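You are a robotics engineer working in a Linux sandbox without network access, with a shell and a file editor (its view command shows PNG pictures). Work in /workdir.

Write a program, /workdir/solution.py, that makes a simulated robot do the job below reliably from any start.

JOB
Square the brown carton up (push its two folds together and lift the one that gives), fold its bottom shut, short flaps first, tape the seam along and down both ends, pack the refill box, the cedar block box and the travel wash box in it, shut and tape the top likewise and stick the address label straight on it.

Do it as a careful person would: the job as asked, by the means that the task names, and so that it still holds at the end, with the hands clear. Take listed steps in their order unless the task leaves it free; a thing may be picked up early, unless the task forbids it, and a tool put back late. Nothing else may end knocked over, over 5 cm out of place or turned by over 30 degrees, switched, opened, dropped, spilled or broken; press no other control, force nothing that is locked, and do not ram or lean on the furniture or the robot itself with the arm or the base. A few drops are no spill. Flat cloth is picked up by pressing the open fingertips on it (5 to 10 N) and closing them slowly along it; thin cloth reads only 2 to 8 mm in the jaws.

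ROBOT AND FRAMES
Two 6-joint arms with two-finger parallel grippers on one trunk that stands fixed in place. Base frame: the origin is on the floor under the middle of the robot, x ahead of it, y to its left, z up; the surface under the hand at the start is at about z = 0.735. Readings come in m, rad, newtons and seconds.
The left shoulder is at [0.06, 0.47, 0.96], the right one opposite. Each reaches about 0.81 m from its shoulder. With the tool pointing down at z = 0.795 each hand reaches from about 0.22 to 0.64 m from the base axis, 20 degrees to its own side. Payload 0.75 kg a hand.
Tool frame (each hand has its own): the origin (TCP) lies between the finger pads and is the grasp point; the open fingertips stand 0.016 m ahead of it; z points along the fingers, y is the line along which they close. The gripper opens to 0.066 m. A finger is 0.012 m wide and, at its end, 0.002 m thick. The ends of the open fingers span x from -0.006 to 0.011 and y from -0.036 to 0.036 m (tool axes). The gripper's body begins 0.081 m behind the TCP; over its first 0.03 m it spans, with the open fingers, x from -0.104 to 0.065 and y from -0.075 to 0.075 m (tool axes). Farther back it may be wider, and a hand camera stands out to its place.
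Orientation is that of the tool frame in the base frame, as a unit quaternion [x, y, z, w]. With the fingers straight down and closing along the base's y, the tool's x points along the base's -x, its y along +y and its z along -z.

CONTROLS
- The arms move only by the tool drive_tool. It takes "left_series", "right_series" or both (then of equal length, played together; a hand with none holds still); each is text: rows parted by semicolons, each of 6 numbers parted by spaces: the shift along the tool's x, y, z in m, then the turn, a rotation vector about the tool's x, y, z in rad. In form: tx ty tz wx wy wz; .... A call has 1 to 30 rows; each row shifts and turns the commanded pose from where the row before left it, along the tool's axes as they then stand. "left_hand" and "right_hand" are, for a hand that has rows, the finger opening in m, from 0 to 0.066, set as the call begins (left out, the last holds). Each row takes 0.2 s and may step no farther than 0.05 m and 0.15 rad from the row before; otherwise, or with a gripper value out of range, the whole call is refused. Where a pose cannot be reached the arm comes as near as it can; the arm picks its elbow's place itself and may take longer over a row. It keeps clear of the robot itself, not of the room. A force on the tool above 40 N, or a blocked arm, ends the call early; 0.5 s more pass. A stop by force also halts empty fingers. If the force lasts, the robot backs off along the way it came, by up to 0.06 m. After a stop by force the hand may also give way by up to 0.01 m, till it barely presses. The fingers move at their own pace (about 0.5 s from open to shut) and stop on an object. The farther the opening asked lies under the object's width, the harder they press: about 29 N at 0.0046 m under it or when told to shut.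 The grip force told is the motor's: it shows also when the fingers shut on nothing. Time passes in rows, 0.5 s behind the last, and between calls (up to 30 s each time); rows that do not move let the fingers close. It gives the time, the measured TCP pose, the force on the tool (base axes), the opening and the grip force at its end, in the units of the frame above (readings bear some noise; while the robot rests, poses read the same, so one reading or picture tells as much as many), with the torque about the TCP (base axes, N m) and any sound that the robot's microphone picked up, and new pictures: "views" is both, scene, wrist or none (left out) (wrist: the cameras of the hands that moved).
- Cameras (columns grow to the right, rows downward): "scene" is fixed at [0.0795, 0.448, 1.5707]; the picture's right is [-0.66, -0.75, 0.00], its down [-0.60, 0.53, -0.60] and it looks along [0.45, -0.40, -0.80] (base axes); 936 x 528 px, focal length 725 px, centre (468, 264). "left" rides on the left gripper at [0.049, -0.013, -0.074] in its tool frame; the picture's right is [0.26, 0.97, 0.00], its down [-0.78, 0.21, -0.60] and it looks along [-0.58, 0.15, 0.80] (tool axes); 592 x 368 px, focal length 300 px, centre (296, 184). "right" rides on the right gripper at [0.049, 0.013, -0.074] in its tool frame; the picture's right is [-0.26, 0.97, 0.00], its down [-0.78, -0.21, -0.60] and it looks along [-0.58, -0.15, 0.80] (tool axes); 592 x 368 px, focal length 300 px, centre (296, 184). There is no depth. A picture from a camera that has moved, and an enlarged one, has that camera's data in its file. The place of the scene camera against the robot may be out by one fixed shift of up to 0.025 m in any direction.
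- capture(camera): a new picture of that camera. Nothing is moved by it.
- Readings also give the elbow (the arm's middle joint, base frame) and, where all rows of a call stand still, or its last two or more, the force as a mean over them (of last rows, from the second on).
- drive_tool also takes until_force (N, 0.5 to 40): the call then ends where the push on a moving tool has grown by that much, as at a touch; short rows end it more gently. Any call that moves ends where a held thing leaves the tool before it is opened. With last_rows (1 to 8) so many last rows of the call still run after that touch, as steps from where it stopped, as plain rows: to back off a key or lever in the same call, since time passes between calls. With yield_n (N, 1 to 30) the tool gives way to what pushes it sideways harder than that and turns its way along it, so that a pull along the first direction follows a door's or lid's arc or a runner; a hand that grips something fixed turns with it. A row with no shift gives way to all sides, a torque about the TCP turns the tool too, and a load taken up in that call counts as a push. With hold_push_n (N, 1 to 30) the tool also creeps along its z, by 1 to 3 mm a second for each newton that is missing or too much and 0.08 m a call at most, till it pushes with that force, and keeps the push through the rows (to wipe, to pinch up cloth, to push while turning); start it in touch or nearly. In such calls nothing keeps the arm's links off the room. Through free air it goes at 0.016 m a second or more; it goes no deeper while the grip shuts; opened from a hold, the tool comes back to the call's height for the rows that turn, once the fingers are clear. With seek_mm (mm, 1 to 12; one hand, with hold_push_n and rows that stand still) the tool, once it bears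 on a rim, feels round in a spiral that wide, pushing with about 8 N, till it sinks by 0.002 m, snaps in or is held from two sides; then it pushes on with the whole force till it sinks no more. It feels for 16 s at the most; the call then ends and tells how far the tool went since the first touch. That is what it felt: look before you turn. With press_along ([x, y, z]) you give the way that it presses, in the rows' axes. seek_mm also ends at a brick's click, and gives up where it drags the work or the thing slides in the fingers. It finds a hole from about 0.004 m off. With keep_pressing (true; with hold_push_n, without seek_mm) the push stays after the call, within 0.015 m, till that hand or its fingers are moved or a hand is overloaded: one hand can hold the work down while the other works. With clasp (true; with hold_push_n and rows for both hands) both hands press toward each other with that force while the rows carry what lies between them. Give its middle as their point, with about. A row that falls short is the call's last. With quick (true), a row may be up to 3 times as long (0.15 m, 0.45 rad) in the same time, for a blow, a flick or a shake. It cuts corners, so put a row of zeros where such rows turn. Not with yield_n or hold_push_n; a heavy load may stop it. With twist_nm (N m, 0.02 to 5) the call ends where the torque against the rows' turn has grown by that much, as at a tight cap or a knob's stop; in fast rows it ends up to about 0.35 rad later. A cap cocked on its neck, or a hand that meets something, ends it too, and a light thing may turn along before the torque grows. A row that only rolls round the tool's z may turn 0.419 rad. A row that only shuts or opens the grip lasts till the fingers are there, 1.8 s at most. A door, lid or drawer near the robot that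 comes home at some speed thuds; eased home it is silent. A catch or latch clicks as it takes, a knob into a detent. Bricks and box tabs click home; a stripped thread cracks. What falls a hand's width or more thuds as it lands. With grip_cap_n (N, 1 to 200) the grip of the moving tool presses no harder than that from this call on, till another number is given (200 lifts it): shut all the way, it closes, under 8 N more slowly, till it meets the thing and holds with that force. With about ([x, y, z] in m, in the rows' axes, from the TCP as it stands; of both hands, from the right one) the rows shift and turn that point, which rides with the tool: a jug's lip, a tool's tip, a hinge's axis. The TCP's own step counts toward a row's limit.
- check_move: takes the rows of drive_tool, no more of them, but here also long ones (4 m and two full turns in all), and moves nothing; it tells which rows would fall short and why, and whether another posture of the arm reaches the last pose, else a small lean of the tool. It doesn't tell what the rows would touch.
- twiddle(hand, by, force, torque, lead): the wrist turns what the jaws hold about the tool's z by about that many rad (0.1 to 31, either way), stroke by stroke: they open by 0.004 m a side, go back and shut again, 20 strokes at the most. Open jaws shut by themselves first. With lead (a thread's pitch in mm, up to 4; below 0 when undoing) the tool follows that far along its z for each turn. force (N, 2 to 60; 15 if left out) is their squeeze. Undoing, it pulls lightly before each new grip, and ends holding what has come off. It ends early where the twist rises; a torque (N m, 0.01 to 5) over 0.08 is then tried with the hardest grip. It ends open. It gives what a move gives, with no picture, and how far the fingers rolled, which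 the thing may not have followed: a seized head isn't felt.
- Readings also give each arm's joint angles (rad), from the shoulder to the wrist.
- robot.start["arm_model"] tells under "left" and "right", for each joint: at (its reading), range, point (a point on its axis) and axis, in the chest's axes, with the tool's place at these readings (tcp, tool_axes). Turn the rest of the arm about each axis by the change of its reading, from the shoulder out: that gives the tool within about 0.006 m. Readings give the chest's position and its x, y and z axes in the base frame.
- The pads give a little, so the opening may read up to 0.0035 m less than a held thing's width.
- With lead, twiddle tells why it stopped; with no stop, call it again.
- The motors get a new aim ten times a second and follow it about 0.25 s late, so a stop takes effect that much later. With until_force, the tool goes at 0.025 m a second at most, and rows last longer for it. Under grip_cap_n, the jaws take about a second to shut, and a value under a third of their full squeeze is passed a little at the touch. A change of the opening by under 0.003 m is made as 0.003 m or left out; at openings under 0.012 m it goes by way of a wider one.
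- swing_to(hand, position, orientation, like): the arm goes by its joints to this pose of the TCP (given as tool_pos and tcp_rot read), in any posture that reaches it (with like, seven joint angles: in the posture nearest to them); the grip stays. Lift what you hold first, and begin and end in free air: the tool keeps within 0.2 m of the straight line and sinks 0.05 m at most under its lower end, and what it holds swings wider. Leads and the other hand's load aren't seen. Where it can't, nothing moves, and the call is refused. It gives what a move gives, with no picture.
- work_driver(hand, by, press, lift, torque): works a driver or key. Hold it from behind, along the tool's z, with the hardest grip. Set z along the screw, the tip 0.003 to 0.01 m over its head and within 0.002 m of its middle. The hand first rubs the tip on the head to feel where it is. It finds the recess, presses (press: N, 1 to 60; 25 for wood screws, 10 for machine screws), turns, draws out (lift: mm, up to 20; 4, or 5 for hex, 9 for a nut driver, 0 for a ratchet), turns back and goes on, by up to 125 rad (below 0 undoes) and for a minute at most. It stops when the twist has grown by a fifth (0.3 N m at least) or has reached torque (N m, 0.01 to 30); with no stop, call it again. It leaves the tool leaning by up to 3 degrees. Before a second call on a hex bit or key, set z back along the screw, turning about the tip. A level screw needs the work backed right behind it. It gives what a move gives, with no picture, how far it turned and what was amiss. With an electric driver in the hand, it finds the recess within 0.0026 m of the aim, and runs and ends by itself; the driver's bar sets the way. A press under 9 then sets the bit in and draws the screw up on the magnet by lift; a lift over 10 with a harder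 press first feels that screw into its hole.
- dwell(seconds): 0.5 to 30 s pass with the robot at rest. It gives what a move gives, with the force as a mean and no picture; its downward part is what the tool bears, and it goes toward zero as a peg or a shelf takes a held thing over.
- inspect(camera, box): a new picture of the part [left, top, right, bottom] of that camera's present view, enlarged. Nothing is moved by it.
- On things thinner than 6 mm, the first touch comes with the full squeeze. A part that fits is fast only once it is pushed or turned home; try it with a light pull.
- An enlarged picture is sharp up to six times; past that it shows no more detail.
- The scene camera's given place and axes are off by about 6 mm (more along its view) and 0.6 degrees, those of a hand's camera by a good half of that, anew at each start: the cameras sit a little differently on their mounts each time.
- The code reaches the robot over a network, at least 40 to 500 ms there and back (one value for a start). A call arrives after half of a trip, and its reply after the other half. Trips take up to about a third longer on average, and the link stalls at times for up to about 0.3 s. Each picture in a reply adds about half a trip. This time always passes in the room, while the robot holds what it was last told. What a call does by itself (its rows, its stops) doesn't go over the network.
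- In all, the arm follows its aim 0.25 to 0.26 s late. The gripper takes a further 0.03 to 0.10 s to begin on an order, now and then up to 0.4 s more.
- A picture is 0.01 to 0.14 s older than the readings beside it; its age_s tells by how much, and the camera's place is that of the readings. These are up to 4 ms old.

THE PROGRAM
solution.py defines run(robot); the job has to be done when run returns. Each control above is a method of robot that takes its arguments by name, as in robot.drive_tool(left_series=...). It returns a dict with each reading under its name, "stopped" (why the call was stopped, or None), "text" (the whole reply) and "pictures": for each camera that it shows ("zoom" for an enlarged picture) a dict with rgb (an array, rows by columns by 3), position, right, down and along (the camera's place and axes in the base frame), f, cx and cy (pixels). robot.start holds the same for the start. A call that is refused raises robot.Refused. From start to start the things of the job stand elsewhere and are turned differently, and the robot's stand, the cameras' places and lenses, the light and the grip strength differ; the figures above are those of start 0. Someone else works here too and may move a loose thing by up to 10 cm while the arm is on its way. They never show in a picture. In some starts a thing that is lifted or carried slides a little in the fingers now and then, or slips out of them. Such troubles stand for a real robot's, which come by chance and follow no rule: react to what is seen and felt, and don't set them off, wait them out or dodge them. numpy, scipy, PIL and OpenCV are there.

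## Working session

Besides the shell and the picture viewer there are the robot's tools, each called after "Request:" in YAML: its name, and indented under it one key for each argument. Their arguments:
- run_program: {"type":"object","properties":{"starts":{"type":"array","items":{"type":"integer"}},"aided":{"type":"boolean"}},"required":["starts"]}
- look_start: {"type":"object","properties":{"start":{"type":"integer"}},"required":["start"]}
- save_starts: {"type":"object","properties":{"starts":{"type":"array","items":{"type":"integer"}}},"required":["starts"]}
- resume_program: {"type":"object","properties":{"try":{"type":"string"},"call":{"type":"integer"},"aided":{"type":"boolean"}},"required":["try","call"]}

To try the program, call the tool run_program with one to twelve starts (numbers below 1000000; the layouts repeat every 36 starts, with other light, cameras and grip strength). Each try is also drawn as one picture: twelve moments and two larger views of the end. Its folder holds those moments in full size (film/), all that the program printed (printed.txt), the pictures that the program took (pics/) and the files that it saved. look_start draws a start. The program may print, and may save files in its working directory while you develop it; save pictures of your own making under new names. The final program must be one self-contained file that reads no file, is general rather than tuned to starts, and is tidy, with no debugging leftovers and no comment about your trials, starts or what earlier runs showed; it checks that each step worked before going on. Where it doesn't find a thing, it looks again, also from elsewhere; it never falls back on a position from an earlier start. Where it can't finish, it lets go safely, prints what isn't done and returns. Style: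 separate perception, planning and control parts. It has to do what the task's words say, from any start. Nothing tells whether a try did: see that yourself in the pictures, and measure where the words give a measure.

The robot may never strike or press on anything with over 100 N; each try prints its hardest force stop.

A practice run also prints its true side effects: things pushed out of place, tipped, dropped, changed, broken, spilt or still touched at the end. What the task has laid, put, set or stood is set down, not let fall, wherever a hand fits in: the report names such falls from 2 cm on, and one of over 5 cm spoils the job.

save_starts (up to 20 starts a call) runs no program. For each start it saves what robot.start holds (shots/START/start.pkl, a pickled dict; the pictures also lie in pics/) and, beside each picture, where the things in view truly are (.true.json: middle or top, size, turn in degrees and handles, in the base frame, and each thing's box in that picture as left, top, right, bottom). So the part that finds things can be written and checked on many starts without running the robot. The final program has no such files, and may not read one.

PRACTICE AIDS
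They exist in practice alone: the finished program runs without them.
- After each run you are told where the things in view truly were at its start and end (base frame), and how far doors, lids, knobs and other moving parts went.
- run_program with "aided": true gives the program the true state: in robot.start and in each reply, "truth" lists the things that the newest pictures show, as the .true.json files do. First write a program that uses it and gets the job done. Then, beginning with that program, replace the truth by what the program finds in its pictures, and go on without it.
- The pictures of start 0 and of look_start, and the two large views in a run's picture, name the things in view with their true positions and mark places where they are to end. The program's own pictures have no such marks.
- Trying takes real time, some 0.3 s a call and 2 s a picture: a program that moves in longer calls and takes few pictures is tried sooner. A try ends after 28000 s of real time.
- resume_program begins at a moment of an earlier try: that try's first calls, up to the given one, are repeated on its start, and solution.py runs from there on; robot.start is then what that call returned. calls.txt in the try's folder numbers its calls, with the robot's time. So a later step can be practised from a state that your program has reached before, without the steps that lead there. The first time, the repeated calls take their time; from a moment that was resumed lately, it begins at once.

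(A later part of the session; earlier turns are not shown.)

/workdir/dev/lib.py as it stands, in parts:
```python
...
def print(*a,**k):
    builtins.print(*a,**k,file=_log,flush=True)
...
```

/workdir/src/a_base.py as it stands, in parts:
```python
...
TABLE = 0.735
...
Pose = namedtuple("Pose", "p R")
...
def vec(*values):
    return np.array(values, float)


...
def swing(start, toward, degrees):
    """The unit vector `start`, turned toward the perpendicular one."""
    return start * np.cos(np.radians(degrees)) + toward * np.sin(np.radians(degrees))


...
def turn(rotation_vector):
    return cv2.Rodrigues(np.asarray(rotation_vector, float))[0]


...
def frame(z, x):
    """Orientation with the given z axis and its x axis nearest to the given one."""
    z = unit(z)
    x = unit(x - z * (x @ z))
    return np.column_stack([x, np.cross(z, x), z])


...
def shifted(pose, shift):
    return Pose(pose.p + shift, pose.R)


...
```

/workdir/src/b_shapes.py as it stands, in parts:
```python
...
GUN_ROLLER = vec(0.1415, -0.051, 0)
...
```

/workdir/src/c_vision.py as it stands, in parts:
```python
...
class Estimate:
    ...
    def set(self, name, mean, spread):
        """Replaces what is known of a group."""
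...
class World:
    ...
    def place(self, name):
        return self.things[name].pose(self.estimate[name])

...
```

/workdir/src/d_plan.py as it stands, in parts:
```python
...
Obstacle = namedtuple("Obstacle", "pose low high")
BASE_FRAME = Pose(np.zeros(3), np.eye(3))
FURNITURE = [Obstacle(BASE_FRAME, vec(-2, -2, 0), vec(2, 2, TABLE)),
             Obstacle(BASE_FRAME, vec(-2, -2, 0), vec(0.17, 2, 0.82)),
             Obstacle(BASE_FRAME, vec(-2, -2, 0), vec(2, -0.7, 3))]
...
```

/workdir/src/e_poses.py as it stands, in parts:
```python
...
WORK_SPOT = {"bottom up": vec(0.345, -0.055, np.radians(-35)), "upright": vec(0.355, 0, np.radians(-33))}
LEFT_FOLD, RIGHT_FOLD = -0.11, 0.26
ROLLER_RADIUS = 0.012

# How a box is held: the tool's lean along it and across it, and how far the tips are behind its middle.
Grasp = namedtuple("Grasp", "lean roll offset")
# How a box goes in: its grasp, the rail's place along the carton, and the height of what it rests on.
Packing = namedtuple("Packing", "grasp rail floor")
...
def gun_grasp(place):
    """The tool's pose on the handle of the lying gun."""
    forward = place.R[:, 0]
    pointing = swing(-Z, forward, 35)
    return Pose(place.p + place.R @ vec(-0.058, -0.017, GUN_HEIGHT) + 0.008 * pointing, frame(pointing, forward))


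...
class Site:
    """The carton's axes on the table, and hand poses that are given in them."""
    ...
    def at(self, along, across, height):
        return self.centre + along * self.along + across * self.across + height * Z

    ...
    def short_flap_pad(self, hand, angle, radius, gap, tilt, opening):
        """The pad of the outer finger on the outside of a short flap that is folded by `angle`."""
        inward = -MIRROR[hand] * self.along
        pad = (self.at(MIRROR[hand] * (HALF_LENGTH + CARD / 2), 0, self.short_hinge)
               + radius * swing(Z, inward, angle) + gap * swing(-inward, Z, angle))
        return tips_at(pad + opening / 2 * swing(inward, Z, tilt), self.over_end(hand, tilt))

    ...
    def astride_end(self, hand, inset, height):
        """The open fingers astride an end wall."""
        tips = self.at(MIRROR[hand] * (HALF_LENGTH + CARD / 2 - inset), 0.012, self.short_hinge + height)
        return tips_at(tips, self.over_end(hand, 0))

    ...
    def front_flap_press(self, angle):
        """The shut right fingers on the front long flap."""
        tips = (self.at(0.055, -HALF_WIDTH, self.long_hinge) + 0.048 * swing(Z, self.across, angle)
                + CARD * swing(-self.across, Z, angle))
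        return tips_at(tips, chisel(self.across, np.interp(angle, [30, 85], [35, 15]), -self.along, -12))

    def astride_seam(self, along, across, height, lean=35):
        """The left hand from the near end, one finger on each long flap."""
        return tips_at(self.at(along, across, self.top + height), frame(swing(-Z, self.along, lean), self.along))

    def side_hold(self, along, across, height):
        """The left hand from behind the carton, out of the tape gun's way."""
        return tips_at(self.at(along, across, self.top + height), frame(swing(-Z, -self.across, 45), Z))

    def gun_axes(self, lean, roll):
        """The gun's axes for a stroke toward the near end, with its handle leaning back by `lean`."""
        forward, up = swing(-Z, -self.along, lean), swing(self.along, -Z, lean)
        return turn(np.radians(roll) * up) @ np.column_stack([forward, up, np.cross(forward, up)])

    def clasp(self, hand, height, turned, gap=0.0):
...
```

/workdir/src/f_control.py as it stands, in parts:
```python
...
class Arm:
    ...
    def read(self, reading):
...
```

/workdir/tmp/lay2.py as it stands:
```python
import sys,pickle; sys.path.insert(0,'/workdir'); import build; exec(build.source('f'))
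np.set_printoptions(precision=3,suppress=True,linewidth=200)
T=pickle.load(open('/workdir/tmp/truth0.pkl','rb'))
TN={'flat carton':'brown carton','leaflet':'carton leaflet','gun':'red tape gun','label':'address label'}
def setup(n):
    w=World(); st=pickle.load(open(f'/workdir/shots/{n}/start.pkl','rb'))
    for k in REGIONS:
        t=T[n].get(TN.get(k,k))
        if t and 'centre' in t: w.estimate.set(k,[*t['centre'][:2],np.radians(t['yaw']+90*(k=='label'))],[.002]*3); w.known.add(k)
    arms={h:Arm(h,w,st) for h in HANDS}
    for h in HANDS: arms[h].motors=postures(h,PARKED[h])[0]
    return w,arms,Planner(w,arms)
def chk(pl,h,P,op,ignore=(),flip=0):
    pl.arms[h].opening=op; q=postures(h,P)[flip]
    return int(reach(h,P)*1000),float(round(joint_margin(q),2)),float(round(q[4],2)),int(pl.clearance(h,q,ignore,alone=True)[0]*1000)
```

View /workdir/tmp/s1.png

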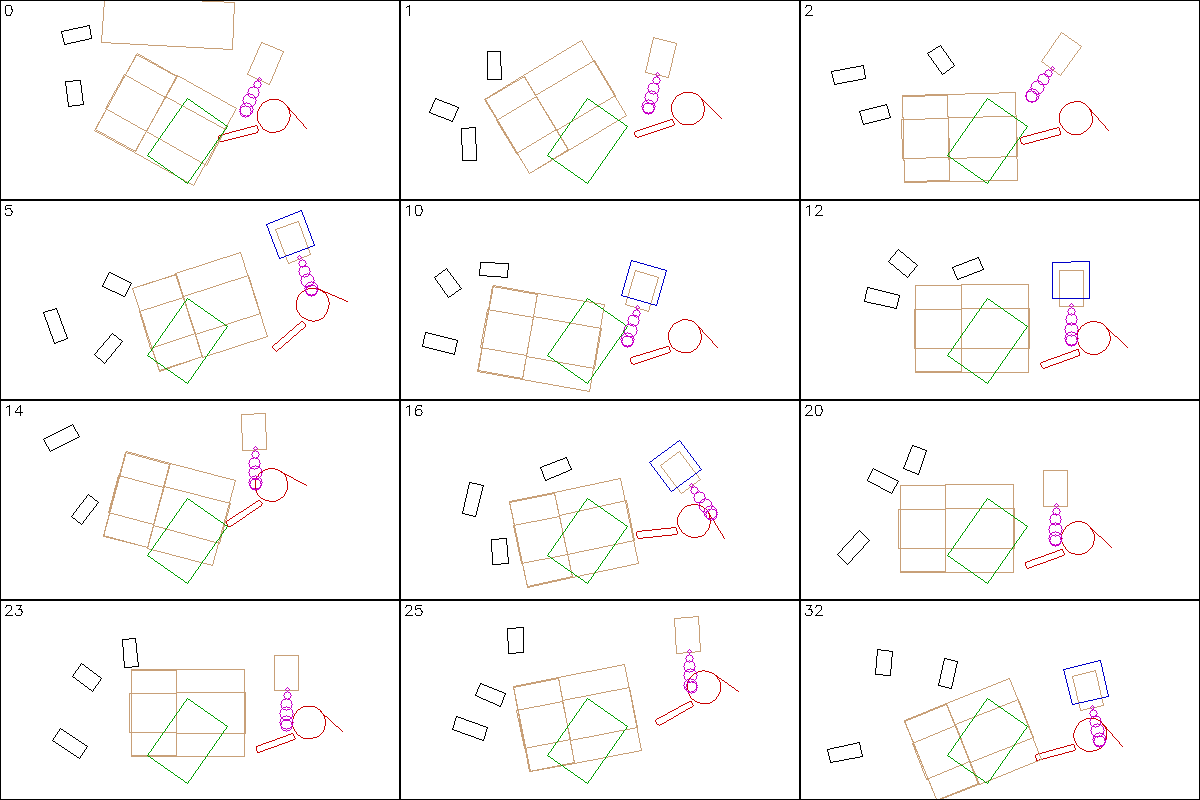

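```bash
cd /workdir; python3 - <<'EOF'
s=open('/workdir/src/e_poses.py').read()
s=s.replace('''ROLLER_RADIUS = 0.012
''','''ROLLER_RADIUS = 0.012
# The gun in the tool frame, once it has sagged to its stop in the jaws.
GUN_IN_HAND = Pose(vec(0.047, -0.017, 0.034), frame(swing(-Z, X, 47), swing(X, Z, 47)))
ROLLER_IN_HAND = GUN_IN_HAND.p + GUN_IN_HAND.R @ GUN_ROLLER
''')
s=s.replace('''    def gun_axes(self, lean, roll):
        """The gun's axes for a stroke toward the near end, with its handle leaning back by `lean`."""
        forward, up = swing(-Z, -self.along, lean), swing(self.along, -Z, lean)
        return turn(np.radians(roll) * up) @ np.column_stack([forward, up, np.cross(forward, up)])
''','''    def roller(self, along, height, lean, roll=0):
        """The right hand with the gun's roller on the seam; the handle leans back by `lean`."""
        forward, back = swing(-Z, -self.along, lean), swing(self.along, -Z, lean)
        gun = turn(np.radians(roll) * back) @ frame(np.cross(forward, back), forward)
        orientation = gun @ GUN_IN_HAND.R.T
        return Pose(self.at(along, 0, self.top + height) - orientation @ ROLLER_IN_HAND, orientation)
''')
open('/workdir/src/e_poses.py','w').write(s)
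EOF
cat > tmp/a5.py <<'EOF'
exec(open('/workdir/tmp/lay2.py').read())
print(GUN_IN_HAND.R,ROLLER_IN_HAND)
w,arms,pl=setup(26); w.known=set()
K=[(0.15,-0.045,32,0),(0.099,-0.045,32,0),(0.099,0.03,32,0),(0.02,-0.012,0,3),(-0.075,-0.005,-33,3),(-0.115,-0.005,-33,3),(-0.125,-0.008,-50,5),(-0.077,-0.068,-58,7),(-0.12,-0.058,-38,7),(-0.16,-0.05,-30,7),(-0.16,0.04,-20,5)]
def sc(st,stance):
    s=Site(st,stance)
    L=[('right',s.roller(*k),.02) for k in K]+[('left',s.side_hold(0.02,0.058,0),.066),('left',s.side_hold(0.02,0.0,0),.066),('left',s.astride_seam(-0.025,0,0),.066),('left',s.astride_end('left',0,0.085),.066),('right',s.astride_end('right',0,0.085),.066),('left',s.short_flap_pad('left',0,0.1,0.015,0,.04),.04),('right',s.short_flap_pad('right',0,0.1,0.015,0,.04),.04),('right',s.front_flap_press(10),0),('right',s.front_flap_press(85),0)]
    r=np.array([chk(pl,h,P,o) for h,P,o in L]); return r
if __name__=='__main__':
  print(sc(WORK_SPOT['bottom up'],'bottom up').T); print(sc(WORK_SPOT['upright'],'upright').T)
  for stance in WORK_SPOT:
   for yaw in (-45,-40,-35,-30,-25):
    print(stance,yaw,np.arange(-0.08,0.03,0.02))
    for x in (0.31,0.33,0.35,0.37):
        o=[]
        for y in np.arange(-0.08,0.03,0.02):
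            r=sc(vec(x,y,np.radians(yaw)),stance); o.append('%d/%-2d %.2f'%(r[:,0].max(),r[:,0].argmax(),r[:,1].min()))
        print('  ',x,' | '.join(o))
EOF
python3 tmp/a5.py
```

```text
[[ 0.682  0.     0.731]
 [ 0.    -1.     0.   ]
 [ 0.731  0.    -0.682]] [0.144 0.034 0.137]
[[562.   531.   565.   477.   513.   533.   547.   493.   494.   507.   550.   573.   582.   495.   566.   564.   583.   561.   384.   472.  ]
 [  0.61   0.76   0.75   1.21   0.98   0.89   0.69   0.7    0.88   0.9    0.94   0.41   0.36   0.76   0.48   0.65   0.38   0.63   1.14   0.93]
 [  1.34   1.22   1.39   0.81   1.17   1.25   1.41   1.3    1.16   1.14   1.26   1.44   1.4    0.81   1.72   1.55   1.82   1.57   0.77   1.11]
 [186.   195.   196.   193.   218.   212.   194.   148.   211.   212.   216.   161.   155.   159.   197.   197.   189.   202.   183.   211.  ]]
[[573.   543.   567.   477.   519.   539.   561.   521.   510.   518.   546.   527.   533.   433.   494.   579.   510.   573.   397.   496.  ]
 [  0.42   0.56   0.59   1.02   0.79   0.71   0.49   0.46   0.67   0.7    0.82   0.48   0.46   0.82   0.82   0.5    0.76   0.56   1.02   0.7 ]
 [  1.23   1.1    1.25   0.63   1.04   1.13   1.31   1.22   1.05   1.02   1.1    1.26   1.2    0.56   1.38   1.48   1.44   1.47   0.59   1.  ]
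 [163.   180.   183.   215.   204.   196.   170.    76.   149.   169.   206.   135.   135.    90.   145.   172.   162.   180.   178.   139.  ]]
bottom up -45 [-0.08 -0.06 -0.04 -0.02  0.    0.02]
   0.31 604/12 0.15 | 604/6  0.28 | 623/6  0.19 | 641/6  0.19 | 660/6  0.06 | 678/6  0.05
   0.33 616/12 0.09 | 602/12 0.18 | 619/6  0.19 | 638/6  0.19 | 656/6  0.06 | 675/6  0.05
   0.35 629/11 0.08 | 616/11 0.09 | 617/6  0.16 | 635/6  0.19 | 654/6  0.09 | 673/6  0.05
   0.37 644/11 0.08 | 631/11 0.08 | 619/11 0.08 | 633/6  0.09 | 652/6  0.13 | 671/6  0.05
bottom up -40 [-0.08 -0.06 -0.04 -0.02  0.    0.02]
   0.31 591/12 0.30 | 577/6  0.40 | 595/6  0.40 | 614/6  0.19 | 632/6  0.19 | 650/6  0.16
   0.33 603/12 0.16 | 589/12 0.31 | 591/6  0.40 | 610/6  0.19 | 628/6  0.19 | 647/6  0.19
   0.35 616/12 0.09 | 602/12 0.18 | 588/6  0.32 | 607/6  0.19 | 625/6  0.19 | 644/6  0.19
   0.37 629/12 0.08 | 615/12 0.09 | 602/12 0.18 | 604/6  0.27 | 623/6  0.19 | 642/6  0.19
bottom up -35 [-0.08 -0.06 -0.04 -0.02  0.    0.02]
   0.31 592/16 0.32 | 576/16 0.41 | 567/6  0.47 | 585/6  0.48 | 603/6  0.29 | 622/6  0.19
   0.33 598/16 0.28 | 582/16 0.38 | 566/16 0.45 | 581/6  0.50 | 599/6  0.35 | 618/6  0.19
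   0.35 604/16 0.16 | 589/12 0.31 | 577/15 0.40 | 589/15 0.47 | 602/15 0.39 | 615/15 0.19
   0.37 616/12 0.09 | 602/12 0.17 | 590/15 0.31 | 602/15 0.39 | 614/15 0.19 | 627/15 0.19
bottom up -30 [-0.08 -0.06 -0.04 -0.02  0.    0.02]
   0.31 597/16 0.28 | 581/16 0.39 | 564/2  0.46 | 573/15 0.51 | 587/15 0.54 | 600/15 0.42
   0.33 603/16 0.21 | 586/16 0.36 | 581/2  0.44 | 587/2  0.48 | 598/15 0.44 | 612/15 0.19
   0.35 609/16 0.14 | 593/0  0.32 | 597/0  0.37 | 603/2  0.31 | 610/15 0.19 | 623/15 0.19
   0.37 616/16 0.15 | 611/0  0.19 | 615/0  0.19 | 620/0  0.19 | 626/0  0.19 | 636/15 0.19
bottom up -25 [-0.08 -0.06 -0.04 -0.02  0.    0.02]
   0.31 603/16 0.21 | 586/16 0.36 | 589/0  0.44 | 595/0  0.40 | 602/2  0.32 | 610/2  0.19
   0.33 608/16 0.14 | 602/0  0.32 | 607/0  0.19 | 613/0  0.19 | 619/0  0.19 | 626/0  0.19
   0.35 616/0  0.15 | 620/0  0.19 | 625/0  0.19 | 630/0  0.19 | 637/0  0.19 | 643/0  0.19
   0.37 634/0  0.15 | 638/0  0.17 | 643/0  0.19 | 648/0  0.19 | 654/0  0.19 | 661/0  0.19
upright -45 [-0.08 -0.06 -0.04 -0.02  0.    0.02]
   0.31 592/12 0.17 | 582/6  0.27 | 601/6  0.20 | 620/6  0.10 | 640/6  0.05 | 659/6  -0.06
   0.33 604/12 0.01 | 590/12 0.18 | 598/6  0.24 | 617/6  0.10 | 636/6  0.08 | 656/6  -0.06
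   0.35 618/12 -0.03 | 604/11 0.02 | 595/6  0.17 | 615/6  0.10 | 634/6  0.09 | 653/6  -0.06
   0.37 632/11 -0.04 | 619/11 -0.03 | 607/11 -0.03 | 612/6  0.10 | 632/6  0.09 | 651/6  -0.06
upright -40 [-0.08 -0.06 -0.04 -0.02  0.    0.02]
   0.31 578/12 0.26 | 563/12 0.33 | 573/6  0.40 | 592/6  0.30 | 611/6  0.10 | 630/6  0.09
   0.33 591/12 0.17 | 576/12 0.27 | 569/6  0.34 | 588/6  0.33 | 607/6  0.10 | 626/6  0.09
   0.35 604/12 0.01 | 590/12 0.18 | 575/12 0.27 | 585/6  0.34 | 604/6  0.15 | 624/6  0.09
   0.37 618/12 -0.03 | 604/12 0.03 | 590/12 0.18 | 583/6  0.27 | 602/6  0.20 | 621/6  0.10
upright -35 [-0.08 -0.06 -0.04 -0.02  0.    0.02]
   0.31 565/12 0.32 | 550/12 0.39 | 544/6  0.45 | 563/6  0.46 | 582/6  0.37 | 601/6  0.21
   0.33 578/12 0.26 | 563/12 0.33 | 548/12 0.40 | 558/6  0.45 | 577/6  0.40 | 596/6  0.26
   0.35 591/12 0.17 | 576/12 0.27 | 562/12 0.34 | 559/15 0.40 | 574/6  0.42 | 593/6  0.29
   0.37 604/12 0.01 | 590/12 0.18 | 576/12 0.27 | 572/15 0.34 | 585/15 0.39 | 599/15 0.31
upright -30 [-0.08 -0.06 -0.04 -0.02  0.    0.02]
   0.31 566/16 0.38 | 548/16 0.44 | 538/0  0.50 | 544/0  0.55 | 557/15 0.50 | 571/15 0.43
   0.33 571/16 0.33 | 554/16 0.39 | 557/0  0.45 | 562/0  0.48 | 569/15 0.45 | 583/15 0.41
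   0.35 578/12 0.26 | 571/0  0.33 | 576/0  0.40 | 581/0  0.37 | 587/0  0.34 | 595/15 0.29
   0.37 591/12 0.17 | 590/0  0.26 | 594/0  0.28 | 599/0  0.22 | 605/0  0.11 | 611/0  0.10
upright -25 [-0.08 -0.06 -0.04 -0.02  0.    0.02]
   0.31 572/16 0.43 | 562/0  0.48 | 567/0  0.45 | 573/0  0.42 | 580/0  0.38 | 587/0  0.33
   0.33 577/16 0.38 | 580/0  0.38 | 586/0  0.34 | 591/0  0.30 | 598/0  0.24 | 605/0  0.11
   0.35 595/0  0.27 | 599/0  0.23 | 604/0  0.14 | 610/0  0.10 | 616/0  0.09 | 623/0  0.09
   0.37 614/0  0.09 | 618/0  0.09 | 623/0  0.09 | 628/0  0.09 | 635/0  0.09 | 641/0  0.08
```

```bash
cd /workdir; cat > tmp/a6.py <<'EOF'
exec(open('/workdir/tmp/lay2.py').read())
FURNITURE[0]=Obstacle(BASE_FRAME,vec(-2,-2,0),vec(2,2,TABLE-0.06))
for n in range(36):
    w,arms,pl=setup(n); w.known.discard('flat carton'); out=[n]
    if 'gun' not in w.known: continue
    w.known.add('carton')
    for stance,spot in (('bottom up',vec(.345,-.055,-.61)),('bottom up',vec(.345,-.03,-.602)),('upright',WORK_SPOT['upright'])):
        w.carton.stance=stance; w.estimate.set('carton',np.r_[spot,np.full(5,np.pi/2)],np.ones(8))
        P=gun_grasp(w.place('gun')); out+=[[chk(pl,'right',shifted(P,z*Z),0.055,['gun','label'])[3] for z in (0,0.09)]]
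    print(*out,np.round(w.estimate['gun'][:2],2),int(np.degrees(w.estimate['gun'][2])),np.round(w.estimate['label'][:2],2),end=' | ' if n%2 else '\n')
EOF
python3 tmp/a6.py
```

```text
0 [-55, -55] [-35, -35] [-3, 7] [ 0.41 -0.3 ] -75 [ 0.6  -0.31]
1 [-20, -20] [0, 0] [33, 38] [ 0.43 -0.35] -72 [ 0.61 -0.29] | 2 [-46, -46] [-25, -25] [6, 14] [ 0.4  -0.31] -75 [ 0.63 -0.29]
4 [45, 84] [45, 84] [45, 84] [ 0.35 -0.44] -69 [ 0.59 -0.39]
5 [68, 112] [68, 112] [68, 112] [ 0.43 -0.44] -49 [ 0.66 -0.4 ] | 8 [35, 35] [41, 55] [41, 89] [ 0.34 -0.35] -72 [ 0.61 -0.27]
10 [18, 18] [38, 38] [42, 73] [ 0.34 -0.34] -73 [ 0.51 -0.23]
12 [32, 54] [32, 75] [32, 80] [ 0.33 -0.37] -70 [ 0.52 -0.32]
13 [49, 49] [64, 73] [64, 95] [ 0.38 -0.37] -62 [ 0.59 -0.34] | 14 [-50, -48] [-27, -27] [5, 13] [ 0.5 -0.3] -56 [ 0.7  -0.27]
15 [-31, -31] [-10, -10] [22, 28] [ 0.46 -0.35] -70 [ 0.64 -0.24] | 16 [-20, -20] [0, 0] [33, 38] [ 0.4  -0.36] -84 [ 0.57 -0.36]
18 [18, 18] [39, 39] [68, 75] [ 0.4  -0.39] -76 [ 0.58 -0.29]
19 [16, 16] [40, 40] [68, 77] [ 0.43 -0.42] -79 [ 0.6 -0.4] | 20 [13, 13] [32, 34] [32, 68] [ 0.33 -0.32] -70 [ 0.52 -0.28]
21 [68, 83] [68, 105] [68, 124] [ 0.39 -0.46] -74 [ 0.61 -0.37] | 22 [-15, -15] [5, 5] [36, 41] [ 0.38 -0.32] -70 [ 0.56 -0.28]
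23 [67, 67] [68, 88] [68, 120] [ 0.38 -0.42] -70 [ 0.56 -0.38] | 25 [28, 28] [53, 53] [68, 89] [ 0.49 -0.4 ] -61 [ 0.69 -0.38] | 26 [-14, -14] [5, 5] [37, 42] [ 0.38 -0.32] -70 [ 0.56 -0.28]
27 [68, 116] [68, 117] [68, 117] [ 0.4 -0.5] -74 [ 0.58 -0.44] | 28 [-15, -15] [4, 4] [36, 41] [ 0.38 -0.33] -75 [ 0.62 -0.28]
29 [68, 80] [68, 101] [68, 113] [ 0.38 -0.43] -70 [ 0.57 -0.32] | 31 [-13, -13] [7, 7] [40, 45] [ 0.45 -0.36] -68 [ 0.64 -0.3 ] | 32 [23, 23] [44, 44] [51, 78] [ 0.35 -0.35] -75 [ 0.51 -0.38]
33 [46, 46] [68, 68] [68, 103] [ 0.39 -0.41] -73 [ 0.58 -0.32] | 35 [10, 10] [34, 34] [68, 71] [ 0.4  -0.41] -86 [ 0.59 -0.39] | 
```

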